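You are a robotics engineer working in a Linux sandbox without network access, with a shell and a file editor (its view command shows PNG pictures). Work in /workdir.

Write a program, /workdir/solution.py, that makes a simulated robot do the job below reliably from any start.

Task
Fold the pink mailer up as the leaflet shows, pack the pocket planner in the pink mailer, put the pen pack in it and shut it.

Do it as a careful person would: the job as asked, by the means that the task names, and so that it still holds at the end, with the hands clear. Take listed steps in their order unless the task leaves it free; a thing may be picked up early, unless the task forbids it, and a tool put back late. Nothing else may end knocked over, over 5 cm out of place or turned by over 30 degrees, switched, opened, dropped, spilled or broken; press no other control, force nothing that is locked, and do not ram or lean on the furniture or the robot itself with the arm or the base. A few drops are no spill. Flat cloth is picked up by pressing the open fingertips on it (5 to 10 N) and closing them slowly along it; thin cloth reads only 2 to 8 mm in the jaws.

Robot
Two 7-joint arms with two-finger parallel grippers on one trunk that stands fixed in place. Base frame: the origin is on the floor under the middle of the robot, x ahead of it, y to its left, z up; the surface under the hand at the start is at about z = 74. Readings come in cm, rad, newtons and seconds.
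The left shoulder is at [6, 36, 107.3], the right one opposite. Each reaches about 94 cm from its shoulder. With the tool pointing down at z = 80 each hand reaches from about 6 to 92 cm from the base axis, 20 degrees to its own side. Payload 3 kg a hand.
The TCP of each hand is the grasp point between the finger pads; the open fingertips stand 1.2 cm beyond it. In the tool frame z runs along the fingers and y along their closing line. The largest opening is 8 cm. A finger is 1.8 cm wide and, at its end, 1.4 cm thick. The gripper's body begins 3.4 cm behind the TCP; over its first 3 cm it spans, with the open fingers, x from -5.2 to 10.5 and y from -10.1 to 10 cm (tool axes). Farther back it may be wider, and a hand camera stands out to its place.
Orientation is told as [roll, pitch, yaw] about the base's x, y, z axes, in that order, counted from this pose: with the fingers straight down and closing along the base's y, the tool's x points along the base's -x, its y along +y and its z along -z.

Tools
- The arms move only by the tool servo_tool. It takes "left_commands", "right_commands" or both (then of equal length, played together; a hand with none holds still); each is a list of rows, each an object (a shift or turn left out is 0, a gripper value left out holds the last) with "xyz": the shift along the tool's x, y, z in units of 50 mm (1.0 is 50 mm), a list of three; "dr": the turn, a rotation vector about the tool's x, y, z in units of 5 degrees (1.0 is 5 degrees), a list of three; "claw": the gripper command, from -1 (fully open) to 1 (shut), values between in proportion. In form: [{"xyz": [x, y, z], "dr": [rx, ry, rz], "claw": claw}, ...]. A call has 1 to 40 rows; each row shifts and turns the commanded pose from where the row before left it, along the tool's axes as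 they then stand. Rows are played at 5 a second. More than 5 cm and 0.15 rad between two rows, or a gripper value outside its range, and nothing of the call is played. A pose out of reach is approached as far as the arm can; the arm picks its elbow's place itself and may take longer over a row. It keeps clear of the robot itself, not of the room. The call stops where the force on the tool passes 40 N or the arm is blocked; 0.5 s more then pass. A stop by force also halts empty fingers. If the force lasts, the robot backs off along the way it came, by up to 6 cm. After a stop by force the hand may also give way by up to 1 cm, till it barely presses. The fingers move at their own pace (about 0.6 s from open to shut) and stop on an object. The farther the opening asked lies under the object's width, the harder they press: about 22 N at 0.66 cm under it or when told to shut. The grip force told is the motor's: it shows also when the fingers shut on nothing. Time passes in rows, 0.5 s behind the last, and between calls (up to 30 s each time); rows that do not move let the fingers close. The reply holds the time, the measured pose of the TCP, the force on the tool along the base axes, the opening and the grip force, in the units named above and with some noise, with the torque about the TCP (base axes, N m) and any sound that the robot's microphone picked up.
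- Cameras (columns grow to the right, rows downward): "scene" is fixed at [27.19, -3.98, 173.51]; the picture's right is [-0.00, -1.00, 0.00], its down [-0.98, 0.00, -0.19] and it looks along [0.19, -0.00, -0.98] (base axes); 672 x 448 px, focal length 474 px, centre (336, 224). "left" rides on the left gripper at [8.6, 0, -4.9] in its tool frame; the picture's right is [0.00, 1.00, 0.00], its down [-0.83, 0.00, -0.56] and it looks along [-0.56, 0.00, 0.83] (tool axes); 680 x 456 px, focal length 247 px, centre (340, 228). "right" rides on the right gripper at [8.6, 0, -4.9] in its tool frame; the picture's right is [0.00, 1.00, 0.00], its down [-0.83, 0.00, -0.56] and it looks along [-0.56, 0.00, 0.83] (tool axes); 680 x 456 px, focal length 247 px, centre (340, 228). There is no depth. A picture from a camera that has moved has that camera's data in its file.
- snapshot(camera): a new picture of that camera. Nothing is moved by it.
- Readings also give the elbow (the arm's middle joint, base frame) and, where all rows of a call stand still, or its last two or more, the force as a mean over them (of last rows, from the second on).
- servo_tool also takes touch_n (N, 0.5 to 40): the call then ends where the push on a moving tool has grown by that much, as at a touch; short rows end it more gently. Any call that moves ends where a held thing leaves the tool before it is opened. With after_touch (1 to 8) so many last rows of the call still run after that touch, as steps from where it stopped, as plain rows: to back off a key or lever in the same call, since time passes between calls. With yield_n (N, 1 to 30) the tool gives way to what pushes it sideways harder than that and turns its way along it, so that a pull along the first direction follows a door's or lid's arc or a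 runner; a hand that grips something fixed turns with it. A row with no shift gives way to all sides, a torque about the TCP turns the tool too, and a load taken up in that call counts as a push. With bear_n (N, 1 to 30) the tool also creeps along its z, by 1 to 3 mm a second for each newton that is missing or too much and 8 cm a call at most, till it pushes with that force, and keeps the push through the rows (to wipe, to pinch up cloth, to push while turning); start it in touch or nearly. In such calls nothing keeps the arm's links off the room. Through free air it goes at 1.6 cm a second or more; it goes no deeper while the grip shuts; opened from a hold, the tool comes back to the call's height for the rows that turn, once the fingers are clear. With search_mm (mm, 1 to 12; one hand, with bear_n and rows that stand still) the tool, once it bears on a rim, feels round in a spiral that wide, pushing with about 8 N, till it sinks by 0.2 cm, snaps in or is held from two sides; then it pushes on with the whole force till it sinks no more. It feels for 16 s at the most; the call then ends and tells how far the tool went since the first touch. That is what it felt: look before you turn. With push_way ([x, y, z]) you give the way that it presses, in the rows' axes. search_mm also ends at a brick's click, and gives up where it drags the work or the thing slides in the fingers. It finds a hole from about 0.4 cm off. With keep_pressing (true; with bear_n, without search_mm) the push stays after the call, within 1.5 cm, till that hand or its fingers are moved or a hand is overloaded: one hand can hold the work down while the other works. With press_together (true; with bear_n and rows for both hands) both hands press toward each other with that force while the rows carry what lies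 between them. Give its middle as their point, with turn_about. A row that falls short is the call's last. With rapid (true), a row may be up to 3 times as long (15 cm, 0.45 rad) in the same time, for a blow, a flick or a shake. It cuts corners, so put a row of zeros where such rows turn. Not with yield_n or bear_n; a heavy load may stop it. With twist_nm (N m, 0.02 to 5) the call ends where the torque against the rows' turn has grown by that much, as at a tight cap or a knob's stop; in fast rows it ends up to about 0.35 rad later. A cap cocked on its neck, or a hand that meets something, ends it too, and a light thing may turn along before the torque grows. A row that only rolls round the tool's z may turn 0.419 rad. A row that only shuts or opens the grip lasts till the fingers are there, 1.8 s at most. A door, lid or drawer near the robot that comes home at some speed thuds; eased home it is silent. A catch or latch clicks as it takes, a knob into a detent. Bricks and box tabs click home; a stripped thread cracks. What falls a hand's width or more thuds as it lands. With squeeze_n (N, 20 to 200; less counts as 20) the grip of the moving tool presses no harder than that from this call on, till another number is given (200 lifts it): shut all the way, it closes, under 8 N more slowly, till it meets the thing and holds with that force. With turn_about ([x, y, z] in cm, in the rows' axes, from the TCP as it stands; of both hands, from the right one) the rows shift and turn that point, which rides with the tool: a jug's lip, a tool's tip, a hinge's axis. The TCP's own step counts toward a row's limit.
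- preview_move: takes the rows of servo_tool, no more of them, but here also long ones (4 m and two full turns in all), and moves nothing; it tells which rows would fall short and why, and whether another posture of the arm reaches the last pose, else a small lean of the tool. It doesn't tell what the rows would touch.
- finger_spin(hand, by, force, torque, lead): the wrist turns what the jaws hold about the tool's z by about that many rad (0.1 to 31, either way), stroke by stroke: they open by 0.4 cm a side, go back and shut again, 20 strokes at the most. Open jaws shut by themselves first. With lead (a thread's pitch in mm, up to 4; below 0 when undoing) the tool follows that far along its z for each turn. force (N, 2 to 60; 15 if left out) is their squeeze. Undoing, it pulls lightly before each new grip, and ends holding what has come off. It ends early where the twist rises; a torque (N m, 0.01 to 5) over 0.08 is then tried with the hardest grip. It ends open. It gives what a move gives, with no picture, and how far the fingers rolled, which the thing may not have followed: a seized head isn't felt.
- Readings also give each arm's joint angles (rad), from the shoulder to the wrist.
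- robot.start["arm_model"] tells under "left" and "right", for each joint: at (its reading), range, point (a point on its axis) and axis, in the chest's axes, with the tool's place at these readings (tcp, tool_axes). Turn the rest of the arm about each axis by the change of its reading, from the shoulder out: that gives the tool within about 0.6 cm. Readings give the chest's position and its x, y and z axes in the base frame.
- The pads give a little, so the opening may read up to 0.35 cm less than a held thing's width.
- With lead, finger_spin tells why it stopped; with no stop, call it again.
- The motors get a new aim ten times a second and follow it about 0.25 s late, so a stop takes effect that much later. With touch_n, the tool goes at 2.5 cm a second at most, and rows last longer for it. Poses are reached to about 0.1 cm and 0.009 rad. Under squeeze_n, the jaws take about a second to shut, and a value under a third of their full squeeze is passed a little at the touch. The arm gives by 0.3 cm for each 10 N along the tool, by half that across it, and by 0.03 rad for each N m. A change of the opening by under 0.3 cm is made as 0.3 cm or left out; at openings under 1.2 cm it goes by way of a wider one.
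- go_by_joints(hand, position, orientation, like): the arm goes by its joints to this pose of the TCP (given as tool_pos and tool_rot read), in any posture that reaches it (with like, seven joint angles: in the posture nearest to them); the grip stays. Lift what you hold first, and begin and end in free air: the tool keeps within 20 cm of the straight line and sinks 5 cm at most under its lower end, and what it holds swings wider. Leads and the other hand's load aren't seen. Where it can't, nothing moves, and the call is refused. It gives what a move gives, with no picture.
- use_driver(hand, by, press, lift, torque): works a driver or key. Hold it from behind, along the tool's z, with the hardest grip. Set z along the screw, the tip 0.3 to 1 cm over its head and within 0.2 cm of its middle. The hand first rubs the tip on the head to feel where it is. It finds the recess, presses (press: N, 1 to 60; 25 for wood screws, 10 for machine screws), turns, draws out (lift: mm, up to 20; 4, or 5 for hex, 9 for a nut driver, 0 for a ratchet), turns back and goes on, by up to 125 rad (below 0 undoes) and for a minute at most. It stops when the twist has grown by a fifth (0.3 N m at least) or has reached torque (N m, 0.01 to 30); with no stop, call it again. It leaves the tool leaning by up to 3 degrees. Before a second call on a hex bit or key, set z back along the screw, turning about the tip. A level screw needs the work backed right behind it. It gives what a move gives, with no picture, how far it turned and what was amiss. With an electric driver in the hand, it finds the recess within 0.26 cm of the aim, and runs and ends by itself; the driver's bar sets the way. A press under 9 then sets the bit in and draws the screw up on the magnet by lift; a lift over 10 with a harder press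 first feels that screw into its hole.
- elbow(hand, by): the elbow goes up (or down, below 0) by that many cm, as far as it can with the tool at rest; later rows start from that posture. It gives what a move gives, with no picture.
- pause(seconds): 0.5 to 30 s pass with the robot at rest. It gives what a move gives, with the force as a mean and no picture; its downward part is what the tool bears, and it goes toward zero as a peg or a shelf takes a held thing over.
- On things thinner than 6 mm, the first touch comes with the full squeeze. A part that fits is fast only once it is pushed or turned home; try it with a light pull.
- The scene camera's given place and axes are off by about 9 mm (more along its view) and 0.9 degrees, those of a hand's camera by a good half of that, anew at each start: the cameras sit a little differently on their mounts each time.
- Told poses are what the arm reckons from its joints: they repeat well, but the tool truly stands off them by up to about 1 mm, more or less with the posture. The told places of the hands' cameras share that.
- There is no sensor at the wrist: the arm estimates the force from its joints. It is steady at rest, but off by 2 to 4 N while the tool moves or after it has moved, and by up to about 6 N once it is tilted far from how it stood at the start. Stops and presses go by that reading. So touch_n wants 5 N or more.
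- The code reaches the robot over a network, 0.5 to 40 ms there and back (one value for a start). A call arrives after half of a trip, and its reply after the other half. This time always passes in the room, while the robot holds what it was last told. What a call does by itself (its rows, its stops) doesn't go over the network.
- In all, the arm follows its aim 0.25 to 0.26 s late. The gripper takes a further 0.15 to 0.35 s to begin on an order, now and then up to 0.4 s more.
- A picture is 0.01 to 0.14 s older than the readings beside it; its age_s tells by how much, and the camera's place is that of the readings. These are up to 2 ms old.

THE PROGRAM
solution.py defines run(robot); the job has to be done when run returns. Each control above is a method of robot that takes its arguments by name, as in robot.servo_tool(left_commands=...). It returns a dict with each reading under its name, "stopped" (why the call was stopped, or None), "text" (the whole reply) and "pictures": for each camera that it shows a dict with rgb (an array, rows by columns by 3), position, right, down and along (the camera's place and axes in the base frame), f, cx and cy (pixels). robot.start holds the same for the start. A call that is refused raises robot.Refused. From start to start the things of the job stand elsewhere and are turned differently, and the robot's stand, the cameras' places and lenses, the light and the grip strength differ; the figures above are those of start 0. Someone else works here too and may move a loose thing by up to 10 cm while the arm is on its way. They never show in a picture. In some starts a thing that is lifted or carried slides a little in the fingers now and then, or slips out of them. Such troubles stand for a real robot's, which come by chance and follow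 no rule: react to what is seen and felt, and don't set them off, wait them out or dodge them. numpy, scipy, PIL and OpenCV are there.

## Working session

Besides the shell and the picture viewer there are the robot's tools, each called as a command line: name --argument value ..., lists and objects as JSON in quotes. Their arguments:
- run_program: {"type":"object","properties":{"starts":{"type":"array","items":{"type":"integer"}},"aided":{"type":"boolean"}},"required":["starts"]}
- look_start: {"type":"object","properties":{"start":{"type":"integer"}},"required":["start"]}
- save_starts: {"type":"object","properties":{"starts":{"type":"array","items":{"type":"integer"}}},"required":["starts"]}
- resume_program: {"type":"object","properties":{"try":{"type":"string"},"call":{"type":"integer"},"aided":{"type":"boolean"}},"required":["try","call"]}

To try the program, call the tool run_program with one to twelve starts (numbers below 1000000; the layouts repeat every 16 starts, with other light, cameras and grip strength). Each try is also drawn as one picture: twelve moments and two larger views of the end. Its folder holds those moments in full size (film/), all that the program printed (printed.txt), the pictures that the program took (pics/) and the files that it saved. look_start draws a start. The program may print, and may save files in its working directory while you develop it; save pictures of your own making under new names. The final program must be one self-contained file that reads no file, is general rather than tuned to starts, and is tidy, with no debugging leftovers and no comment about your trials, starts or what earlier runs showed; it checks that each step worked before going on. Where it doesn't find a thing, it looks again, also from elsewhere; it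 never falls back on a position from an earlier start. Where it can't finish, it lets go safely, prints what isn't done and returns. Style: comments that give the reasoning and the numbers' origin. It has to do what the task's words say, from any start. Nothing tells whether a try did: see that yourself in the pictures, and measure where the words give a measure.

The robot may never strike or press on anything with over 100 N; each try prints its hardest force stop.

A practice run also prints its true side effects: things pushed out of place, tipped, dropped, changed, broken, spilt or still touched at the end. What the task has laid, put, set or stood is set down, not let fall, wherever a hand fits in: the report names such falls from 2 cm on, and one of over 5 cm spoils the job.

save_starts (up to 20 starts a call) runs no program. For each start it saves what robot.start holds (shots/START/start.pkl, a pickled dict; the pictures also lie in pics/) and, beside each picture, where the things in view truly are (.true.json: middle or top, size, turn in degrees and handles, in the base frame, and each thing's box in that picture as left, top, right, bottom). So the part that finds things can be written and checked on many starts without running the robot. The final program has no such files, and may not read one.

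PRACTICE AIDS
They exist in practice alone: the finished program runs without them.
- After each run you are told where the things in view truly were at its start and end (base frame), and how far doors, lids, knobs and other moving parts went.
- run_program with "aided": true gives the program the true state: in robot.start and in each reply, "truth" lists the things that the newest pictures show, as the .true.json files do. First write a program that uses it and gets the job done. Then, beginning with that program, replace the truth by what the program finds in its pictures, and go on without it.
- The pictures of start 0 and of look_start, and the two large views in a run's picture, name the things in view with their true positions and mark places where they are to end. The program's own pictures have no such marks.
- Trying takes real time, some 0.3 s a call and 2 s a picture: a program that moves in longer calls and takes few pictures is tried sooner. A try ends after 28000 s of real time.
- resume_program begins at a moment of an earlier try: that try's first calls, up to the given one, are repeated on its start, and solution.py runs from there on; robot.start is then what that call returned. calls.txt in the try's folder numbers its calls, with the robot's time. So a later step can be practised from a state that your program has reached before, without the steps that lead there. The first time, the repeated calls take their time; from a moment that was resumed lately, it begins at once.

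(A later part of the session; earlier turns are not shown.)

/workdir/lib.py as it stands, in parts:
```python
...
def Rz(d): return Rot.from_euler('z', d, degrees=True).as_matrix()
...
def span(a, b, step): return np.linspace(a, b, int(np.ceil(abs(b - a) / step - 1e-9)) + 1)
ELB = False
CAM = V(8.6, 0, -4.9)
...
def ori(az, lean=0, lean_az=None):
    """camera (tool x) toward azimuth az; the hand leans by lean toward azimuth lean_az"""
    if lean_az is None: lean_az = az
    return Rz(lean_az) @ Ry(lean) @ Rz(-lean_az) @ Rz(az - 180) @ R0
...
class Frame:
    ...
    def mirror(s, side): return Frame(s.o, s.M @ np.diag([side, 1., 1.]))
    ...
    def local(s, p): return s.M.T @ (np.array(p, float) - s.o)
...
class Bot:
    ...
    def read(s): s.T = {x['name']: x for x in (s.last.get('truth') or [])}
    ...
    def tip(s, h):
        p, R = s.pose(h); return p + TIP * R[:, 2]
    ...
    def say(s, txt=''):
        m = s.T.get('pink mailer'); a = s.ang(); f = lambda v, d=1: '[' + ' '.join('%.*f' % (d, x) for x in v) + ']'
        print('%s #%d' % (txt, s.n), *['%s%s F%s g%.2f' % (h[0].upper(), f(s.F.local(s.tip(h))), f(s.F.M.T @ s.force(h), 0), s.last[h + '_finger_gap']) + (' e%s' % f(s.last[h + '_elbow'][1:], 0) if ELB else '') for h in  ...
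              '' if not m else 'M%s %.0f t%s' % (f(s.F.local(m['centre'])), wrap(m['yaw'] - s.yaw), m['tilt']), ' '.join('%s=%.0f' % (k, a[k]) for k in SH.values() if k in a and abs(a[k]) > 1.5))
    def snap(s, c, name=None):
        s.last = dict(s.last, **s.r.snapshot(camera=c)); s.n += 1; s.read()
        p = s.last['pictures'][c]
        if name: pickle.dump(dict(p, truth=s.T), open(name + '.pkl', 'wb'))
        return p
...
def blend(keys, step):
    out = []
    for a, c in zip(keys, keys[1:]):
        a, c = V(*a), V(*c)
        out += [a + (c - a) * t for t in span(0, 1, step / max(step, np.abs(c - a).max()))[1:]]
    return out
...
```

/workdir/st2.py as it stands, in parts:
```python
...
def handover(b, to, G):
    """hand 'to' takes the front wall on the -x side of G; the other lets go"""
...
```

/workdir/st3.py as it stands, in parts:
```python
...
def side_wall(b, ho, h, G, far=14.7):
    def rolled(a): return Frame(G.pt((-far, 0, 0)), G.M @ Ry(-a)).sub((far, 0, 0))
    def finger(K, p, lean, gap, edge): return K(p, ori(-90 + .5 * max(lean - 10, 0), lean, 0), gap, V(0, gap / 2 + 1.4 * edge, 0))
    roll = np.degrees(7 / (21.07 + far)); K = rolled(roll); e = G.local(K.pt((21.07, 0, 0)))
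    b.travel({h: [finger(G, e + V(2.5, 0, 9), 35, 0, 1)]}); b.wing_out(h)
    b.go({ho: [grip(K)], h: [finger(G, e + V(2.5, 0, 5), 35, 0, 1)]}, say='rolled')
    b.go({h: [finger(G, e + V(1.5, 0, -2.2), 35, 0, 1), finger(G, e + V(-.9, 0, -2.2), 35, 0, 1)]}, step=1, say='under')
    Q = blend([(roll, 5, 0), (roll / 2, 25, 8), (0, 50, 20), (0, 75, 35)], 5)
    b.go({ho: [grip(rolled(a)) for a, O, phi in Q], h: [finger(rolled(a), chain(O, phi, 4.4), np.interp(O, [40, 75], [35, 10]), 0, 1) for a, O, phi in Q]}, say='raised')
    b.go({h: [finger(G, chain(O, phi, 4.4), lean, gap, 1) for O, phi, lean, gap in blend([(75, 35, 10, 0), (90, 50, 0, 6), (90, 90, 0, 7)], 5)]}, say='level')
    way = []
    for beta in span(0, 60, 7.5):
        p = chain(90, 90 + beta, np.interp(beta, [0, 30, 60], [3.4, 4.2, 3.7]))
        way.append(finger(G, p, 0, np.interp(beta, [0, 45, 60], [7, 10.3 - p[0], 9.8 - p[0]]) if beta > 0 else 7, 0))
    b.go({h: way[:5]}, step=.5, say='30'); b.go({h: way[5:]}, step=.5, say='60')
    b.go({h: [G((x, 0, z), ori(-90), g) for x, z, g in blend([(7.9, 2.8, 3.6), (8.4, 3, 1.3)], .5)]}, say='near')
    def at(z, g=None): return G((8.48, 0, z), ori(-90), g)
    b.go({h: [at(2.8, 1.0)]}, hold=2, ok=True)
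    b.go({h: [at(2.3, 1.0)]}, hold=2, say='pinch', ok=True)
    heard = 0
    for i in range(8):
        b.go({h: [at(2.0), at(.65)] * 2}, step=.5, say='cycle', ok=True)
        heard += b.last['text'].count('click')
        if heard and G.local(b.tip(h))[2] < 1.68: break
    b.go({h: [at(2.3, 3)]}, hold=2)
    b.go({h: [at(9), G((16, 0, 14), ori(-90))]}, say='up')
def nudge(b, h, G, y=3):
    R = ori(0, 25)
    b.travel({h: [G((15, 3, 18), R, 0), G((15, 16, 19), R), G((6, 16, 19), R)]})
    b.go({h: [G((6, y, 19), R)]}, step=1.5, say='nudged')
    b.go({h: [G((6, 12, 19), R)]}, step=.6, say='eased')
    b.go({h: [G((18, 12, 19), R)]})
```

```bash
cd /workdir; cat mysim.py; cat t6.py; cat last.sh; cat e26.py
```

```text
"""Own rough stand-in (floating hands, hinged blank) for planning; calibrated from practice runs."""
import numpy as np, mujoco, cv2
from scipy.spatial.transform import Rotation as Rot
from scipy.spatial import ConvexHull
import kin
R0 = np.diag([-1., 1., -1.]); T = .29
def mir(p): return [(-x, y) for x, y in p]
def sym(p): return p + mir(p)[::-1]
ear = lambda s: [(8.48, s*5.65), (13.02, s*5.65), (13.42, s*6.05), (13.42, s*9.37), (11.02, s*10.8), (8.48, s*10.97)]
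PAN = {'floor': (None, (0, 0), None, sym([(8.82, -5.4), (8.82, 5.4)]), 0),
  'front wall': ('floor', (0, -5.4), (-1, 0), sym([(8.48, -5.4), (8.48, -11.15)]), 17),
  'back wall': ('floor', (0, 5.4), (1, 0), sym([(8.48, 5.4), (8.48, 11.3)]), 17),
  'lid': ('back wall', (0, 11.3), (1, 0), sym([(7.67, 11.3), (7.67, 21.78)]), 15.3),
  'tuck flap': ('lid', (0, 21.78), (1, 0), sym([(7.25, 21.78), (7.25, 24.9), (7, 26), (6.2, 26.8), (5.1, 27.08)]), 14.5)}
for s, n in ((1, 'right'), (-1, 'left')):
    m = (lambda p: p) if s > 0 else mir
    PAN[n + ' front ear'] = ('front wall', (s*8.48, -8.4), (0, -s), m(ear(-1)), 5.4)
    PAN[n + ' back ear'] = ('back wall', (s*8.48, 8.4), (0, -s), m(ear(1)), 5.4)
    PAN[n + ' outer wall'] = ('floor', (s*8.82, 0), (0, -s), m([(8.82, -5.49), (14.72, -5.49), (14.72, 5.49), (8.82, 5.49)]), 10.8)
    PAN[n + ' wall top'] = (n + ' outer wall', (s*14.72, 0), (0, -s), m([(14.72, -5.03), (15.39, -5.03), (15.39, 5.03), (14.72, 5.03)]), 10)
    PAN[n + ' inner wall'] = (n + ' wall top', (s*15.39, 0), (0, -s), m([(15.39, -5.03), (21.07, -4.77), (21.07, 4.77), (15.39, 5.03)]), 10)
    PAN[n + ' lid wing'] = ('lid', (s*7.67, 16.4), (0, -s), m([(7.67, 11.6), (8.8, 11.87), (9.7, 12.41), (10.6, 13.32), (12.68, 15.95), (12.68, 19.4), (7.67, 21.13)]), 9.6)
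def box(x0, x1, y0, y1, h0, h1): return [(x, y, 1.23 - h) for x in (x0, x1) for y in (y0, y1) for h in (h0, h1)]
def cyl(r, h0, h1): return [(r*np.cos(a), r*np.sin(a), 1.23 - h) for a in np.arange(12)*np.pi/6 for h in (h0, h1)]
cube = (np.array([(x, y, z) for x in (-1.4, 1.4) for y in (-1.4, 1.4) for z in (-1.4, 1.4)]) @ Rot.from_euler('y', -34, degrees=True).as_matrix().T + (9.4, 0, -6.1)).tolist()
HAND = {'body': box(-1.9, 1.9, -9.3, 9.3, 4.6, 4.7) + box(-2.1, 2.1, -10.2, 10.2, 5.6, 11) + box(-3.15, 3.15, -3, 3, 12.5, 13.8), 'box': box(-5.2, -2, -1.8, 1.8, 5.7, 9.4), 'cam': cube,
        'rod': box(8, 8.8, -.5, .5, 7.8, 8.6) + box(2.5, 3.3, -.5, .5, 10.8, 11.6), 'wrist': cyl(4.6, 13.8, 30)}
FING = {'tip': box(-.9, .9, 0, 1.4, 0, 1.9), 'mid': box(-.9, .9, .3, 1.4, 1.6, 1.9) + box(-1.05, 1.05, 1.2, 2.65, 3.15, 5)}
def s_(v): return ' '.join('%.6f' % x for x in np.ravel(v))
class Refused(Exception): pass
class Sim:
    Refused = Refused
    def __init__(s, c=(54, 8), yaw=0, ang={}, mu=.35, muf=1., k=.2, items=None, latch=True, hands={}):
        s.mesh = {}; assets = []; s.k = k; s.latch = latch
        def geom(name, v, extra):
            v = np.array(v, float); s.mesh[name] = v
            assets.append(f'<mesh name="{name}" vertex="{s_(v/100)}"/>')
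            return f'<geom name="{name}" type="mesh" mesh="{name}" {extra}/>'
        def body(n):
            par, pv, ax, poly, L = PAN[n]
            v = [(x - pv[0], y - pv[1], z) for x, y in poly for z in (-T/2, T/2)]
            if par is None: x = f'<body name="{n}" gravcomp=".9" pos="{c[0]/100} {c[1]/100} {.74 + T/200}" euler="0 0 {yaw}"><freejoint name="floor"/>'
            else:
                pp = PAN[par][1]; kk = k*L/17
                lim = '-30 100' if 'top' in n or 'inner' in n else '-150 178'
                x = f'<body name="{n}" gravcomp=".9" pos="{(pv[0]-pp[0])/100} {(pv[1]-pp[1])/100} 0"><joint name="{n}" axis="{ax[0]} {ax[1]} 0" stiffness="{kk}" damping="{kk*.08}" armature="1e-4" range="{lim}"/>'
            return x + geom(n, v, f'density="1700" friction="{mu}"') + ''.join(body(q) for q in PAN if PAN[q][0] == n) + '</body>'
        x = body('floor'); act = ''
        for h in ('left', 'right'):
            x += f'<body name="{h}" gravcomp="1"><inertial pos="0 0 0" mass="2" diaginertia=".02 .02 .02"/>' + ''.join(f'<joint name="{h}{i}" type="slide" axis="{s_(np.eye(3)[i])}" stiffness="{(4500,4500,2600)[i]}" damping="250"/>' for i in range(3))
            x += f'<joint name="{h}b" type="ball" stiffness="33" damping="2"/>' + ''.join(geom(f'{h}:{n}', v, 'friction=".5"') for n, v in HAND.items())
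            for sg in (1, -1):
                x += f'<body name="{h}f{sg}" gravcomp="1"><inertial pos="0 0 0" mass=".1" diaginertia="1e-4 1e-4 1e-4"/><joint name="{h}f{sg}" type="slide" axis="0 {sg} 0" range="0 .04" damping="150" armature=".5"/>'
                x += ''.join(geom(f'{h}:{n}{sg}', np.array(v)*(1, sg, 1), f'friction="{muf} .01" condim="4"') for n, v in FING.items()) + '</body>'
                act += f'<position name="{h}f{sg}" joint="{h}f{sg}" kp="6600" forcerange="-22 22"/>'
            x += '</body>'
        s.items = items or {}
        for n, (p, sz, yw, ms) in s.items.items():
            x += f'<body name="{n}" pos="{s_(np.array(p)/100)}" euler="0 0 {yw}"><freejoint name="{n}"/>' + geom(n, [(a*sz[0]/2, b*sz[1]/2, d*sz[2]/2) for a in (-1, 1) for b in (-1, 1) for d in (-1, 1)], f'mass="{ms}" friction="{mu}"') + '</body>'
        eq = ''.join(f'<joint joint1="{h}f1" joint2="{h}f-1" solref=".005 1"/>' for h in ('left', 'right'))
        eq += ''.join(f'<connect name="{n}" body1="{n} inner wall" body2="floor" anchor="{sg*.059} 0 0" active="false" solref=".01 1"/>' for sg, n in ((1, 'right'), (-1, 'left')))
        ex = ''.join(f'<exclude body1="{h}f1" body2="{h}f-1"/>' for h in ('left', 'right')) + ''.join(f'<exclude body1="{n} inner wall" body2="{n} outer wall"/>' for n in ('left', 'right'))
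        xml = f'''<mujoco><option timestep=".002" integrator="implicitfast" cone="elliptic" impratio="10" noslip_iterations="3"><flag multiccd="enable"/></option><default><geom solref=".005 1" solimp=".97 .995 .001"/></default><asset>{"".join(assets)}</asset>
        <worldbody><geom name="table" type="plane" size="2 2 .1" pos="0 0 .74" friction="{mu}"/>{x}</worldbody><actuator>{act}</actuator><equality>{eq}</equality><contact>{ex}</contact></mujoco>'''
        s.m = m = mujoco.MjModel.from_xml_string(xml); s.d = d = mujoco.MjData(m)
        for sg, n in ((1, 'right'), (-1, 'left')): m.eq_data[m.equality(n).id, 3:6] = (sg*.0815, 0, 0)
        s.J = [n for n in PAN if n != 'floor']; s.qa = np.array([m.joint(n).qposadr[0] for n in s.J]); s.soft = np.ones(len(s.J))
        for n, a in ang.items():
            a, r = a if isinstance(a, tuple) else (a, a)
            i = m.joint(n).qposadr[0]; d.qpos[i] = np.radians(a); m.qpos_spring[i] = np.radians(r)
        s.cmd = {'left': (np.array([55., 30, 105]), R0), 'right': (np.array([55., -25, 105]), R0)}; s.gap = {'left': 8., 'right': 8.}
        s.log = []; s.touch = {}; s.fmax = 0; s.arm = {h: kin.Arm(h) for h in s.cmd}; s.q = {h: s.arm[h].q0 for h in s.cmd}; s.warn = {}
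        for h in s.cmd: s.place(h, *s.cmd[h], 8)
        for h, (p, R, g) in hands.items(): s.place(h, p, R, g); s.gap[h] = 0 if g < .5 else g; s.aim(h, p, R); s.q[h] = kin.reach(s.arm[h], h, p, R)
        s.run(20); s.start = s.reply()
    def place(s, h, p, R, gap):
        s.cmd[h] = (p, R); s.gap[h] = gap; s.aim(h, p, R); i = s.m.joint(h + '0').qposadr[0]
        s.d.qpos[i:i+7] = s.m.qpos_spring[i:i+7]; s.d.qpos[i+7:i+9] = gap/200; mujoco.mj_forward(s.m, s.d)
    def aim(s, h, p, R):
        i = s.m.joint(h + '0').qposadr[0]; s.m.qpos_spring[i:i+3] = p/100; s.m.qpos_spring[i+3:i+7] = Rot.from_matrix(R).as_quat(scalar_first=True)
        for sg in (1, -1): s.d.actuator(f'{h}f{sg}').ctrl = (s.gap[h] - (.7 if s.gap[h] < .05 else 0))/200
    def run(s, n):
        m, d = s.m, s.d
        for _ in range(n):
            mujoco.mj_step(m, d, 10)
            q = np.degrees(d.qpos[s.qa]); r = np.degrees(m.qpos_spring[s.qa]); e = np.maximum(15, 8 + .43*abs(q))
            s.soft += np.where(abs(q - r) > .97*e*s.soft, (.82 - s.soft)*.02/5, 0); e *= s.soft
            m.qpos_spring[s.qa] = np.radians(np.clip(r, q - e, q + e))
            if s.latch:
                for sg, nm in ((1, 'right'), (-1, 'left')):
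                    b = d.body(nm + ' inner wall'); f = d.body('floor')
                    p = f.xmat.reshape(3, 3).T @ (b.xpos + b.xmat.reshape(3, 3) @ (sg*.059, 0, 0) - f.xpos)*100
                    if abs(p[0] - sg*8.15) < .25 and abs(p[2]) < .3 and not d.eq_active[m.equality(nm).id]: d.eq_active[m.equality(nm).id] = 1; print('CLICK', nm)
            if round(d.time/.02) % 5 == 0:
                f6 = np.zeros(6)
                for i in range(d.ncon):
                    g = sorted(m.geom(x).name for x in d.contact[i].geom)
                    if ':' in g[0] + g[1] and 'tip' not in g[0] + g[1] or (':' in g[0] and ':' in g[1]):
                        mujoco.mj_contactForce(m, d, i, f6); k = g[0] + '|' + g[1]; s.touch[k] = max(s.touch.get(k, 0), round(float(f6[0]), 1))
    def ghost(s):
        K = {}
        def worst(k, v): s.warn[k] = min(s.warn.get(k, 99), round(float(v), 1))
        for h in s.cmd:
            s.q[h], e = s.arm[h].ik(*s.cmd[h], s.q[h]); K[h] = s.arm[h].fk(s.q[h])
            if e > .003: worst(h + ' unreached', -e*30)
            m = np.minimum(s.q[h] - s.arm[h].lim[:, 0], s.arm[h].lim[:, 1] - s.q[h])
            if m.min() < .1: worst('%s j%d' % (h, m.argmin() + 1), m.min())
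        a, hh, t = kin.clearance(K['left'], K['right'])
        if a < 2.5: worst('arms', a)
        if hh < 2: worst('hands', hh)
        if t < 2: worst('arm-table', t)
    def force(s, h):
        i = s.m.joint(h + '0').qposadr[0]; j = s.m.joint(h + '0').dofadr[0]
        return (s.d.qpos[i:i+3] - s.m.qpos_spring[i:i+3])*(4500, 4500, 2600) + 250*s.d.qvel[j:j+3]
    def pose(s, h): b = s.d.body(h); return b.xpos*100, b.xmat.reshape(3, 3).copy()
    def reply(s, stopped=None):
        d = s.d; r = {'stopped': stopped, 'text': '', 'time_s': d.time, 'pictures': {}}
        for h in s.cmd:
            p, R = s.pose(h)
            r.update({h + '_tool_pos': list(p), h + '_tool_rot': list(Rot.from_matrix(R @ R0).as_euler('xyz')), h + '_wrist_force': list(s.force(h)), h + '_mean force': list(s.force(h)), h + '_finger_gap': float(d.joint(h + 'f1').qpos[0] + d.joint(h + 'f-1').qpos[0])*100, h + '_grip_force': abs(float(d.actuator(h + 'f1').force[0]))})
        t = [{'name': 'pink mailer ' + n, 'now': float(np.degrees(d.qpos[a]))} for n, a in zip(s.J, s.qa)]
        for n in ['floor'] + list(s.items):
            p, R = s.pose(n); t.append({'name': 'pink mailer' if n == 'floor' else n, 'centre': list(p), 'yaw': float(np.degrees(np.arctan2(R[1, 0], R[0, 0]))), 'tilt': round(float(np.degrees(np.arccos(min(1, R[2, 2])))))})
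        r['truth'] = t
        if s.touch: r['text'] = 'touch ' + str(s.touch).replace(':', ' ').replace("'", ''); s.touch = {}
        if s.warn: r['text'] += ' WARN ' + str(s.warn).replace(':', '').replace("'", ''); s.warn = {}
        s.log.append(d.qpos.copy())
        return r
    def servo_tool(s, left_commands=None, right_commands=None, touch_n=None, **kw):
        C = {h: c for h, c in (('left', left_commands), ('right', right_commands)) if c}; f0 = {h: s.force(h) for h in C}
        for i in range(len(next(iter(C.values())))):
            st = {h: s.cmd[h] for h in C}
            n = 10 if touch_n is None else max(10, int(max(np.linalg.norm(C[h][i].get('xyz', [0]))*5 for h in C)/2.5*50))
            for j in range(1, n + 1):
                for h in C:
                    row = C[h][i]; p, R = st[h]
                    if 'claw' in row: s.gap[h] = (1 - row['claw'])*4
                    s.cmd[h] = (p + R @ np.array(row.get('xyz', [0, 0, 0]))*5*j/n, R @ Rot.from_rotvec(np.radians(row.get('dr', [0, 0, 0]))*5*j/n).as_matrix()); s.aim(h, *s.cmd[h])
                s.run(1)
                for h in s.cmd:
                    f = np.linalg.norm(s.force(h))
                    if f > 40 or (touch_n and h in C and np.linalg.norm(s.force(h) - f0[h]) > touch_n):
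                        for g in (C if f <= 40 else [h]): s.cmd[g] = s.pose(g); s.aim(g, *s.cmd[g])
                        s.run(25); return s.reply('%s force in row %d (%s)' % ('limit' if f > 40 else 'touch', i + 1, h))
            s.ghost()
        s.run(25); return s.reply()
    def pause(s, seconds): s.run(int(seconds*50)); return s.reply()
    def snapshot(s, camera): return {'pictures': {camera: {}}, 'truth': s.reply()['truth']}
    def save(s): return dict(q=s.d.qpos.copy(), r=s.m.qpos_spring.copy(), eq=s.d.eq_active.copy(), cmd=dict(s.cmd), gap=dict(s.gap), soft=s.soft.copy(), jq=dict(s.q))
    def load(s, z):
        s.d.qpos[:] = z['q']; s.m.qpos_spring[:] = z['r']; s.d.eq_active[:] = z['eq']; s.cmd = dict(z['cmd']); s.gap = dict(z['gap']); s.soft = z['soft'].copy(); s.q = dict(z['jq'])
        for h in s.cmd: s.aim(h, *s.cmd[h])
        s.run(5); s.start = s.reply()
    def draw(s, q=None, az=-60, el=25, sc=9, size=(400, 300), look=(0, 2, 8), frame=None):
        d = mujoco.MjData(s.m); d.qpos[:] = s.d.qpos if q is None else q; mujoco.mj_kinematics(s.m, d)
        f = d.body('floor'); F = f.xmat.reshape(3, 3); Y = Rot.from_euler('z', np.arctan2(F[1, 0], F[0, 0])).as_matrix(); o = f.xpos*100*(1, 1, 0) + (0, 0, 74) + Y @ look
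        a, e = np.radians([az, el]); w = Y @ (np.cos(a)*np.cos(e), np.sin(a)*np.cos(e), np.sin(e)); u = Y @ (-np.sin(a), np.cos(a), 0); M = np.array([u, -np.cross(w, u), w])
        im = np.full((size[1], size[0], 3), 235, np.uint8); zb = np.full(size[::-1], -1e9); X, Yy = np.meshgrid(np.arange(size[0]), np.arange(size[1]))
        for n, v in s.mesh.items():
            b = d.body(s.m.geom(n).bodyid[0]); P = (v @ b.xmat.reshape(3, 3).T + b.xpos*100 - o) @ M.T*sc + (size[0]/2, size[1]/2, 0)
            col = np.array((230, 170, 120) if n.startswith('left:') else (130, 210, 130) if n.startswith('right:') else (60, 200, 220) if n in s.items else (170 + 5*(len(n) % 7), 120 + 9*(len(n) % 7), 245))*(.55 if 'tip' in n else 1)
            hull = ConvexHull(P)
            for tri, eq in zip(hull.simplices, hull.equations):
                if eq[2] < .02: continue
                mk = np.zeros(zb.shape, np.uint8); cv2.fillConvexPoly(mk, np.round(P[tri, :2]*8).astype(np.int32), 1, shift=3); ii = np.nonzero(mk)
                z = np.clip(-(eq[0]*X[ii] + eq[1]*Yy[ii] + eq[3])/eq[2], P[tri, 2].min(), P[tri, 2].max()); k = z > zb[ii]; ii = (ii[0][k], ii[1][k]); zb[ii] = z[k]
                im[ii] = col*(.5 + .5*abs(eq[:3] @ (.4, -.5, .77)))
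        ed = (abs(np.diff(zb, axis=0, prepend=zb[:1])) > 8) | (abs(np.diff(zb, axis=1, prepend=zb[:, :1])) > 8); im[ed] = im[ed]//2
        return im
    def sheet(s, idx, name='v/a.png', views=((-60, 25),), cols=4, **kw):
        ims = [cv2.putText(s.draw(s.log[i], az, el, **kw), str(i), (5, 15), 0, .5, (0, 0, 0)) for i in idx for az, el in views]
        ims += [ims[0]*0]*(-len(ims) % cols)
        cv2.imwrite(name, np.vstack([np.hstack(ims[i:i+cols]) for i in range(0, len(ims), cols)]))
Sim.elbow=kin._elbow
import mysim
exec(open('solution.py').read())
S=mysim.Sim(c=(53.5,22.2),yaw=175,ang={'front wall':69}); run(S)
#!/bin/bash
cd /workdir; d=$(ls -d runs/* | sort -V | tail -1); echo $d; cat $d/printed.txt
def main(b):
    F = b.frame(); A0 = 75
    G = F.mirror(-1)
    b.travel({'right': [F((3, 25, 15), ori(90))], 'left': [swing(G, 0, A0, 0, 4, 8)]})
    b.go({'left': [swing(G, 0, A0, 0, 4)]})
    b.go({'left': [swing(G, 0, A0, 0, 0)]}, hold=3, say='pinch')
    press(b, 'right', F, (1, 20.7), 90, 25, 6, 22)
    K = [(0, A0, 0), (10, 75, .3), (25, 70, .35), (45, 45, .3), (65, 10, .25), (95, -20, .25)]
    b.go({'left': [swing(G, *q) for q in blend(K, 5)]}, say='95')
    b.go({'right': [F((1, 21.5, 3), ori(90, 25)), F((1, 45, 14), ori(90, 20))]}, say='free')
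    b.go({'left': [swing(G, *q) for q in blend([(95, -20, .25), (115, -20, .3), (137, -20, .35)], 5)]}, say='137')
    for B, A, sh in ((142, -25, .8), (147, -30, 1.2), (152, -35, 1.6), (157, -40, 2.0), (162, -45, 2.4)):
        b.go({'left': [swing(G, B, A, sh)]}, say=str(B), ok=True)
        if np.linalg.norm(b.force('left')) > 18 or b.ang()['B'] > 152: break
    b.pause(8); b.say()
    b.go({'left': [swing(G, *q) for q in blend([(B, A, sh), (137, -20, .35), (100, 0, .1), (80, 15, 0), (40, 55, 0), (0, 90, 0)], 5)]}, say='back')
    b.pause(10); b.say()
```

```bash
cd /workdir; cat kin.py; cat g5.py; cat runs/057*/printed.txt | cut -c1-260; cat runs/060*/printed.txt | cut -c1-260
```

```text
import numpy as np, pickle
from scipy.spatial.transform import Rotation as Rot
_M = pickle.load(open('/workdir/shots/1/start.pkl','rb'))['arm_model']
def _rot(a,t):
    K=np.array([[0,-a[2],a[1]],[a[2],0,-a[0]],[-a[1],a[0],0]]); return np.eye(3)+np.sin(t)*K+(1-np.cos(t))*K@K
class Arm:
    def __init__(s,h):
        m=_M[h]; s.q0=np.array(m['at']); s.lim=np.array(m["range"]); s.lim[3,0]=.55; s.P=np.array(m['point'])+(0,0,107.3); s.A=np.array(m['axis']); s.A/=np.linalg.norm(s.A,axis=1)[:,None]
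        s.t=np.array(m['tcp'])+(0,0,107.3); s.R=np.array(m['tool_axes']).T; u,_,v=np.linalg.svd(s.R); s.R=u@v
    def fk(s,q):
        R=np.eye(3); t=np.zeros(3); P=[];A=[]
        for i in range(7):
            P.append(R@s.P[i]+t); A.append(R@s.A[i]); r=_rot(s.A[i],q[i]-s.q0[i]); t=t+R@(s.P[i]-r@s.P[i]); R=R@r
        return R@s.t+t,R@s.R,np.array(P),np.array(A)
    def ik(s,p,R,q=None,n=60):
        q=(s.q0 if q is None else q).copy()
        for _ in range(n):
            t,Rc,P,A=s.fk(q); e=np.r_[(p-t)/30,Rot.from_matrix(R@Rc.T).as_rotvec()]
            if np.abs(e).max()<2e-4: break
            J=np.vstack([np.cross(A,t-P).T/30,A.T]); free=np.ones(7)
            for k in range(3):
                Jf=J*free; dq=Jf.T@np.linalg.solve(Jf@Jf.T+1e-4*np.eye(6),e); bad=((q>=s.lim[:,1]-1e-6)&(dq>0))|((q<=s.lim[:,0]+1e-6)&(dq<0))
                if not bad.any(): break
                free[bad]=0
            q=np.clip(q+dq*min(1,.25/max(1e-9,np.abs(dq).max())),*s.lim.T)
        return q,np.abs(e).max()
from scipy.spatial.distance import cdist
def balls(K,side):
    p,R,P,A=K; z=R[:,2]; a=p-20.7*z; u=(P[3]-P[5])/39.3; n=A[5]*side
    T=[(p-(h-1.23)*z,4.4) for h in (17,19,22,25,27)]+[((a+P[5])/2,4.4),(P[5],4.8)]
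    T+=[(P[5]+n*k,4.6) for k in (4,8.4)]+[(P[5]+n*9.5+u*k,3.3) for k in (5,10)]+[(P[5]+n*7+u*15,3.5)]+[(P[5]+u*k,5.5) for k in (21,26,32,39)]
    return np.array([t[0] for t in T]),np.array([t[1] for t in T])
def _grid(x,y,h): return [(a,b,1.23-c) for a in x for b in y for c in h]
HP=np.array(_grid((-2,2),np.linspace(-10,10,11),(5,8,11))+_grid((-5.2,),(-1.8,1.8),(5.7,7.5,9.4))+_grid((8,10.8),(-1.4,1.4),(5.9,8.7))+_grid((4,6),(0,),(9,11))+_grid((-1,1),(-3,0,3),(0,2.5))+_grid((-3.2,3.2),(-3.2,3.2),(13,)))
def clearance(KL,KR):
    (cl,rl),(cr,rr)=balls(KL,-1),balls(KR,1); hl,hr=HP@KL[1].T+KL[0],HP@KR[1].T+KR[0]
    return min((cdist(cl,cr)-rl[:,None]-rr).min(),(cdist(hl,cr)-rr).min(),(cdist(hr,cl)-rl).min()),cdist(hl,hr).min(),min((cl[:,2]-rl).min(),(cr[:,2]-rr).min())-74
R0 = np.diag([-1., 1., -1.])
class Ghost:
    """kinematics only"""
    def __init__(s,c=(52,22),yaw=180,ang={}):
        s.arm={h:Arm(h) for h in ('left','right')}; s.q={h:a.q0 for h,a in s.arm.items()}; s.cmd={h:a.fk(a.q0)[:2] for h,a in s.arm.items()}
        s.truth=[{'name':'pink mailer','centre':[*c,74.1],'yaw':yaw,'tilt':0}]+[{'name':'pink mailer '+k,'now':v} for k,v in ang.items()]; s.w={}; s.start=s.reply()
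    def reply(s):
        r={'stopped':None,'text':'','truth':s.truth,'pictures':{'left':0,'right':0}}
        for h,(p,R) in s.cmd.items(): r.update({h+'_tool_pos':list(p),h+'_tool_rot':list(Rot.from_matrix(R@R0).as_euler('xyz')),h+'_wrist_force':[0,0,0],h+'_finger_gap':.3,h+'_grip_force':20})
        return r
    def worst(s,k,v): s.w[k]=min(s.w.get(k,99),round(float(v),1))
    def servo_tool(s,left_commands=None,right_commands=None,**kw):
        C={h:c for h,c in (('left',left_commands),('right',right_commands)) if c}; n=len(next(iter(C.values())))
        for i in range(n):
            for h in C:
                p,R=s.cmd[h]; row=C[h][i]; s.cmd[h]=(p+R@np.array(row.get('xyz',[0,0,0]))*5,R@Rot.from_rotvec(np.radians(row.get('dr',[0,0,0]))*5).as_matrix())
            if i%2 and i<n-1: continue
            K={}
            for h in s.cmd:
                s.q[h],e=s.arm[h].ik(*s.cmd[h],s.q[h],20); K[h]=s.arm[h].fk(s.q[h])
                if e>.003: s.worst(h[0]+'!',-e*30)
                m=np.minimum(s.q[h]-s.arm[h].lim[:,0],s.arm[h].lim[:,1]-s.q[h])
                if m.min()<.25: s.worst(h[0]+str(m.argmin()+1),m.min())
            a,hh,t=clearance(K['left'],K['right']); s.worst('a',a); s.worst('h',hh)
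            if t<3: s.worst('t',t)
        return s.reply()
    def pause(s,seconds): return s.reply()
    def snapshot(s,camera): return s.reply()
    def take(s): w,s.w=s.w,{}; return ' '.join('%s%s'%(k,':%g'%v) for k,v in w.items())

def reach(A,h,p,R):
    import lib
    q=A.q0; p0,Ra=A.fk(q)[:2]; a0,a1=(lib.easy_az(h,p_)+lib.twist(h,p_,R_) for p_,R_ in ((p0,Ra),(p,R))); Ra,Rb=lib.Rz(-a0)@Ra,lib.Rz(-a1)@R; rv=Rot.from_matrix(Ra.T@Rb).as_rotvec()
    for t in np.linspace(0,1,8)[1:]: q,e=A.ik(p0+(p-p0)*t,lib.Rz(a0+(a1-a0)*t)@Ra@Rot.from_rotvec(rv*t).as_matrix(),q)
    return q

def family(A,p,R,q,n=14,d=.12):
    """postures for one pose, along the self-motion"""
    out=[]
    for sg in (-1,1):
        r=q.copy(); prev=None; L=[]
        for i in range(n):
            t,Rc,P,Ax=A.fk(r); J=np.vstack([np.cross(Ax,t-P).T/30,Ax.T]); v=np.linalg.svd(J)[2][-1]
            v=v*np.sign(v@prev if prev is not None else sg*v[0]); prev=v
            r,e=A.ik(p,R,np.clip(r+d*v*2,*A.lim.T))
            if e>.003: break
            L.append(r.copy())
        out+= L[::-1]+[q] if sg<0 else L
    return out
def lidpts(F,B,L=0,T=0):
    import lib
    d=lambda a: np.array([0,lib.cd(a),lib.sd(a)]); h=np.array([0,5.4,.15])+5.9*d(B); t=h+10.48*d(B+L); P=[]
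    for x in np.linspace(-1,1,7):
        P+=[t+(7.25*x,0,0)+s*d(B+L+T) for s in (0,2,4)]+[t+(6*x,0,0)+5.3*d(B+L+T)]+[h+(12.68*x,0,0)+s*d(B+L) for s in (4.6,8.1)]
    return np.array([F.pt(p) for p in P])

def top(A,p,R,q):
    fam=family(A,p,R,q,16,.1)
    return max(fam,key=lambda r:A.fk(r)[2][3][2])
def _elbow(s,hand,by):
    s.q[hand]=top(s.arm[hand],*s.cmd[hand],s.q[hand]); return s.reply()
Ghost.elbow=_elbow
import kin,sys
from scipy.spatial.distance import cdist
for f in ('lib','st1','st2','st3'): exec(open(f+'.py').read())
print(kin.Arm('left').lim.T)
def trial(x,y,yaw):
    g=kin.Ghost((x,y),yaw); F=Frame((x,y,74),Rz(yaw)); sg=1 if yaw>0 else -1
    p,R,_=grip(F.mirror(-sg)); g.cmd['left']=(p,R); g.q['left']=kin.reach(g.arm['left'],'left',p,R); g.start=g.reply()
    P=np.vstack([kin.lidpts(F,B) for B in (62,70,80,88)])
    cl=kin.clearance
    def c2(KL,KR):
        for n,K,s in (('Ll',KL,-1),('Rl',KR,1)):
            c,r=kin.balls(K,s); d=(cdist(c[5:],P)-r[5:,None]).min()
            if d<3: g.worst(n,d)
        return cl(KL,KR)
    kin.clearance=c2
    out=[]
    Bot.say=lambda s,t='': out.append(t+' '+g.take())
    b=Bot(g); b.F=F; b.yaw=yaw
    for s, ho, h in ((sg, 'right', 'left'), (-sg, 'left', 'right')):
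        G = F.mirror(s); handover(b, ho, G); back_ear(b, h, G); front_ear(b, h, G)
    for s, ho, h in ((sg, 'right', 'left'), (-sg, 'left', 'right')):
        G = F.mirror(s); handover(b, ho, G)
        side_wall(b, ho, h, G, 14.7 if s == sg else 8.97)
    kin.clearance=cl
    print(x,y,yaw); print(' | '.join(o for i,o in enumerate(out) if not (o.startswith('cycle') and out[i-1].startswith('cycle'))))
for a in eval(sys.argv[1]): trial(*a)
near #1 L[7.8 -0.1 2.5] F[-4 0 5] g2.42 R[-4.9 -5.3 3.2] F[4 0 -3] g0.27 M[0.0 0.2 0.2] 0 t0 F=89 B=77 lf=91 rf=92 lb=94 rb=89 rO=89 rT=54 rI=105
press #2 L[7.8 -0.1 2.0] F[1 8 35] g2.48 R[-4.9 -5.3 3.2] F[4 -0 -5] g0.27 M[0.0 0.2 0.2] 0 t0 F=90 B=77 lf=91 rf=92 lb=94 rb=89 rO=89 rT=53 rI=107
wait #3 L[7.8 -0.1 1.9] F[-1 3 29] g2.46 R[-4.9 -5.3 3.3] F[3 1 -3] g0.27 M[0.0 0.1 0.2] 0 t0 F=90 B=79 lf=91 rf=92 lb=94 rb=89 rO=89 rT=61 rI=101
wait #4 L[7.8 -0.1 1.9] F[-1 2 28] g2.48 R[-5.0 -5.3 3.3] F[3 1 -2] g0.27 M[0.0 0.1 0.2] 0 t1 F=90 B=80 lf=91 rf=92 lb=94 rb=89 rO=89 rT=67 rI=95
rock #5 L[7.8 -0.1 1.8] F[-1 3 31] g2.44 R[-4.9 -5.3 3.4] F[4 1 -1] g0.27 M[0.0 0.1 0.3] 0 t1 F=89 B=81 lf=91 rf=91 lb=94 rb=89 rO=89 rT=72 rI=91
rock #6 L[7.8 -0.1 1.8] F[-2 -0 27] g2.42 R[-4.9 -5.3 3.4] F[4 1 -0] g0.27 M[-0.1 0.1 0.3] 0 t1 F=89 B=82 lf=91 rf=90 lb=94 rb=89 rO=89 rT=77 rI=87
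  NOTE 7 STOP stopped in row 8 (left hand): the held thing left the tool; the commanded pose is now the measured o
twist #7 L[7.9 -0.2 1.8] F[-0 -1 3] g2.25 R[-5.0 -5.4 3.3] F[1 -0 -1] g0.27 M[-0.1 0.1 0.2] 0 t0 F=89 B=82 lf=91 rf=89 lb=94 rb=89 rO=89 rT=78 rI=89
twist #8 L[7.8 -0.2 1.7] F[1 -2 26] g2.23 R[-5.0 -5.3 3.3] F[0 -1 -3] g0.27 M[-0.1 0.1 0.2] 0 t1 F=90 B=83 lf=91 rf=89 lb=94 rb=89 rO=89 rT=86 rI=79
unload #9 L[7.9 0.0 2.0] F[-1 -1 -2] g2.25 R[-4.9 -5.3 3.4] F[2 0 0] g0.27 M[0.0 0.1 0.2] 0 t1 F=88 B=83 lf=91 rf=89 lb=94 rb=89 rO=89 rT=78 rI=87
1.5 #10 L[8.2 -0.0 2.1] F[-1 -1 0] g1.51 R[-4.9 -5.3 3.3] F[3 0 -1] g0.27 M[0.0 0.2 0.2] 0 t1 F=89 B=82 lf=91 rf=89 lb=94 rb=89 rO=89 rT=74 rI=99
pinch #11 L[8.5 0.0 2.1] F[-2 0 1] g0.90 R[-4.9 -5.3 3.3] F[3 0 -0] g0.27 M[0.0 0.2 0.2] 0 t0 F=89 B=82 lf=91 rf=90 lb=94 rb=90 rO=90 rT=69 rI=111
open #12 L[8.5 0.1 2.1] F[-1 1 -1] g2.52 R[-5.0 -5.4 3.4] F[0 -1 1] g0.27 M[-0.1 0.1 0.2] 0 t1 F=88 B=82 lf=91 rf=89 lb=94 rb=89 rO=89 rT=69 rI=102
8.7 #1 L[8.7 -0.0 2.3] F[-5 0 -2] g2.31 R[-4.8 -5.3 3.4] F[5 1 0] g0.27 M[0.1 0.2 0.2] 0 t1 F=88 B=82 lf=91 rf=89 lb=94 rO=89 rT=74 rI=97
x9.0 #2 L[8.9 -0.0 2.3] F[-6 -0 -2] g2.33 R[-4.8 -5.3 3.4] F[6 1 1] g0.27 M[0.2 0.2 0.2] -1 t1 F=88 B=82 lf=91 rf=89 lb=94 rO=89 rT=72 rI=101
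x9.2 #3 L[9.1 0.0 2.3] F[-7 -1 -0] g2.33 R[-4.7 -5.2 3.4] F[6 1 0] g0.27 M[0.3 0.2 0.2] -1 t1 F=88 B=82 lf=91 rf=89 lb=94 rO=90 rT=70 rI=104
x9.5 #4 L[9.3 -0.0 2.3] F[-7 -1 -0] g2.35 R[-4.6 -5.2 3.4] F[7 2 0] g0.27 M[0.3 0.2 0.2] -1 t1 F=88 B=82 lf=91 rf=90 lb=94 rO=90 rT=70 rI=107
x9.8 #5 L[9.5 -0.0 2.3] F[-8 -1 -1] g2.35 R[-4.6 -5.2 3.4] F[8 1 1] g0.27 M[0.4 0.1 0.2] -1 t1 F=88 B=82 lf=91 rf=90 lb=94 rO=90 rT=69 rI=111
x10.0 #6 L[9.7 -0.0 2.3] F[-12 -2 -2] g2.42 R[-4.5 -5.2 3.4] F[10 1 1] g0.27 M[0.5 0.2 0.3] -1 t1 F=88 B=82 lf=91 rf=90 lb=94 rO=90 rT=70 rI=111
  NOTE 7 heard: click, click
press #7 L[9.6 -0.1 1.7] F[-10 1 25] g2.35 R[-4.6 -5.1 3.2] F[10 1 -2] g0.29 M[0.4 0.2 0.2] -1 t0 F=89 B=83 lf=91 rf=90 lb=94 rO=90 rT=83 rI=98
rock #8 L[9.3 -0.2 1.6] F[-3 1 25] g2.27 R[-4.8 -5.2 3.2] F[6 1 -3] g0.29 M[0.3 0.2 0.2] -1 t0 F=89 B=88 lf=91 rf=90 lb=94 rO=90 rT=91 rI=90
unload #9 L[8.6 0.0 2.2] F[-2 -1 -1] g2.23 R[-5.0 -5.4 3.3] F[0 -1 -2] g0.27 M[0.0 0.1 0.2] 0 t1 F=89 B=88 lf=91 rf=90 lb=94 rO=90 rT=89 rI=90
```

```bash
cd /workdir; python - <<'E'
s=open('st3.py').read()
i=s.index("    b.go({h: [G((x, 0, z), ori(-90), g) for x, z, g in blend([(7.9, 2.8, 3.6)")
j=s.index("def nudge")
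s=s[:i]+'''    latch(b, h, G)
def latch(b, h, G):
    def at(x, z, g=None, tw=0): return G((x, 0, z), ori(-90 + tw), g)
    heard = 0
    def go(way, name, **kw):
        nonlocal heard
        b.go({h: way}, say=name, ok=True, **kw); heard += b.last['text'].count('click')
    go([at(7.9, 2.8, 3.6), at(7.9, 2.6, 3), at(7.9, 2.3, 2.3)], 'near', step=.3, hold=2)
    for i in range(4):
        go([at(7.9, .9)], 'press', step=.3, hold=10)
        for k in range(4):
            if G.local(b.tip(h))[2] < 1.8: break
            go([at(7.4, .85), at(8.4, .85, None, 5), at(7.4, .85), at(8.4, .85, None, -5)] * 2 + [at(7.9, .9)], 'rock', step=.35, hold=8)
        go([at(7.9, 2.2), at(8.7, 2.2)], 'unload', step=.4)
        go([at(10, 2.2)], 'flush', step=.1)
        go([at(10, .7)], 'seat', step=.2, hold=5)
        go([at(9.2, .7), at(10, .7)] * 2 + [at(9.2, .7)], 'rock2', step=.3, hold=5)
        go([at(8.5, 2.2)], 'unload')
        if heard: break
    go([at(8.5, 9), G((16, 0, 14), ori(-90))], 'up')
'''+s[j:]
open('st3.py','w').write(s)
E
cat > e28.py <<'E'
def main(b):
    F = b.F = Frame((55, 15, 74), Rz(97)); b.yaw = 97
    b.go({'left': [F((8.5, 0, 9), ori(-90)), F((16, 0, 14), ori(-90))]}, say='up')
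    G = F.mirror(-1); handover(b, 'left', G)
    side_wall(b, 'left', 'right', G, 8.97)
    b.snap('left'); b.snap('right'); b.snap('scene'); b.say('end')
E
sed -i 's/^ELB = False/ELB = True/' lib.py
cat lib.py st1.py st2.py st3.py e28.py > solution.py
```

```text
(no output)
```

resume_program --try "060_start1" --call 123 --aided true

```text
start 1: the program ran to its end; ended at 340 s after 8 calls; force stops 0; side effects: order box front is still touched; picture: runs/061_start1/film.png
truly, at the start (base frame, cm): pink mailer middle [54.0, 7.7, 74.1], turned 6.0 degrees; pocket planner middle [54.4, -24.8, 75.2], turned -108.0 degrees; pink mailer inside top [54.0, 8.1, 74.3], turned 6.0 degrees; pen pack middle [63.6, -28.1, 75.2], turned -113.0 degrees; pink mailer back wall middle [53.1, 16.1, 74.1], turned to -0.0 degrees (shut 90.0, open 0.0); pink mailer lid middle [52.2, 24.2, 74.1], turned to -0.0 degrees (shut 90.0, open 0.0); pink mailer left back ear middle [42.3, 14.7, 74.1], turned to 0.0 degrees (shut 90.0, open 0.0); pink mailer right back ear middle [63.9, 17.1, 74.1], turned to 0.0 degrees (shut 90.0, open 0.0); pink mailer left lid wing middle [42.4, 23.2, 74.1], turned to 0.0 degrees (shut 90.0, open 0.0); pink mailer right lid wing middle [62.0, 25.3, 74.1], turned to 0.0 degrees (shut 90.0, open 0.0); pink mailer left outer wall middle [42.3, 6.4, 74.1], turned to -0.0 degrees (shut 90.0, open 0.0); pink mailer tuck flap middle [51.3, 32.0, 74.1], turned to -0.0 degrees (shut 90.0, open 0.0); pink mailer right outer wall middle [65.8, 9.1, 74.1], turned to -0.0 degrees (shut 90.0, open 0.0); pink mailer left wall top middle [39.0, 6.1, 74.1], turned to 0.0 degrees (shut 90.0, open 0.0); pink mailer front wall middle [54.9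, -0.5, 74.1], turned to 0.0 degrees (shut 90.0, open 0.0); pink mailer right wall top middle [69.0, 9.4, 74.1], turned to 0.0 degrees (shut 90.0, open 0.0)
truly, at the end (base frame, cm): pink mailer middle [54.9, 15.0, 74.2], turned 97.0 degrees; pocket planner middle [54.4, -24.8, 75.2], turned -108.0 degrees; pink mailer inside top [54.5, 15.0, 74.3], turned 97.0 degrees; pen pack middle [63.6, -28.1, 75.2], turned -113.0 degrees; pink mailer right front ear middle [56.9, 23.8, 77.0], turned to 89.5 degrees (shut 90.0, open 0.0); pink mailer front wall middle [60.3, 15.7, 77.1], turned to 89.4 degrees (shut 90.0, open 0.0); pink mailer right inner wall middle [53.9, 23.1, 77.2], turned to 89.9 degrees (shut 90.0, open 0.0); pink mailer right wall top middle [53.8, 23.5, 80.1], turned to 89.4 degrees (shut 90.0, open 0.0); pink mailer right outer wall middle [53.8, 23.8, 77.2], turned to 89.5 degrees (shut 90.0, open 0.0); pink mailer right back ear middle [50.7, 23.1, 77.1], turned to 89.4 degrees (shut 90.0, open 0.0); pink mailer back wall middle [49.4, 14.3, 77.1], turned to 88.0 degrees (shut 90.0, open 0.0); pink mailer right lid wing middle [47.9, 24.1, 85.3], turned to -1.2 degrees (shut 90.0, open 0.0); pink mailer left front ear middle [58.9, 7.0, 77.0], turned to 91.3 degrees (shut 90.0, open 0.0); pink mailer lid middle [49.1, 14.3, 85.3], turned to 0.4 degrees (shut 90.0, open 0.0); pink mailer left lid wing middle [50.1, 4.5, 85.3], turned to -4.0 degrees (shut 90.0, open 0.0); pink mailer left inner wall middle [57.1, -3.2, 74.3], turned to 0.2 degrees (shut 90.0, open 0.0)
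truly, parts that move: pink mailer back wall turns from 90 (shut) to 0 (open) degrees: -0 at the start, -0 to 88 on the way, 88 at the end; pink mailer lid turns from 90 (shut) to 0 (open) degrees: -0 at the start, -0 to 0.4 on the way, 0.4 at the end; pink mailer left back ear turns from 90 (shut) to 0 (open) degrees: 0 at the start, 0 to 93.7 on the way, 93.7 at the end; pink mailer right back ear turns from 90 (shut) to 0 (open) degrees: 0 at the start, 0 to 89.4 on the way, 89.4 at the end; pink mailer left lid wing turns from 90 (shut) to 0 (open) degrees: 0 at the start, -4 to 0 on the way, -4 at the end; pink mailer right lid wing turns from 90 (shut) to 0 (open) degrees: 0 at the start, -1.2 to 0 on the way, -1.2 at the end; pink mailer left outer wall turns from 90 (shut) to 0 (open) degrees: -0 at the start, -0 to 0.7 on the way, 0.6 at the end; pink mailer tuck flap turns from 90 (shut) to 0 (open) degrees: -0 at the start, -0 to -0 on the way, -0 at the end
up #1 L[16.0 -0.1 14.1] F[1 1 -1] g2.23 e[51 133] R[-5.0 -5.4 3.3] F[0 -0 -2] g0.27 e[-36 110] M[0.0 0.1 0.2] 0 t0 F=89 B=88 lf=91 rf=90 lb=94 rO=90 rT=89 rI=90
  elbow left [19.5, 51.01, 132.9] -> [19.71, 57.91, 127.21] 1.4s None 0.04
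handed #7 L[4.9 -5.4 3.4] F[-1 0 -0] g0.27 e[54 121] R[-17.5 -5.1 14.9] F[-1 0 -1] g2.48 e[-47 118] M[0.0 0.1 0.2] 0 t0 F=89 B=88 lf=91 rf=90 lb=94 rO=90 rT=89 rI=90
  NOTE 8 the right forearm leant on something, up to 17 N STOP stopped in row 7 (right hand): the arm was blocked (forearm on something outside); the commanded pos
FAIL #8 L[5.0 -5.4 3.4] F[-1 -0 -1] g0.27 e[54 121] R[-20.2 -2.9 15.0] F[0 -0 -2] g0.00 e[-51 117] M[0.0 0.1 0.2] 0 t0 F=89 B=88 lf=91 rf=90 lb=94 rO=90 rT=89 rI=90
[[-0.871, 0.972, 0.941, 2.19, -0.826, 0.401, -0.857], [-0.75, 1.187, 1.339, 1.99, -1.072, 0.857, -1.243]]
```

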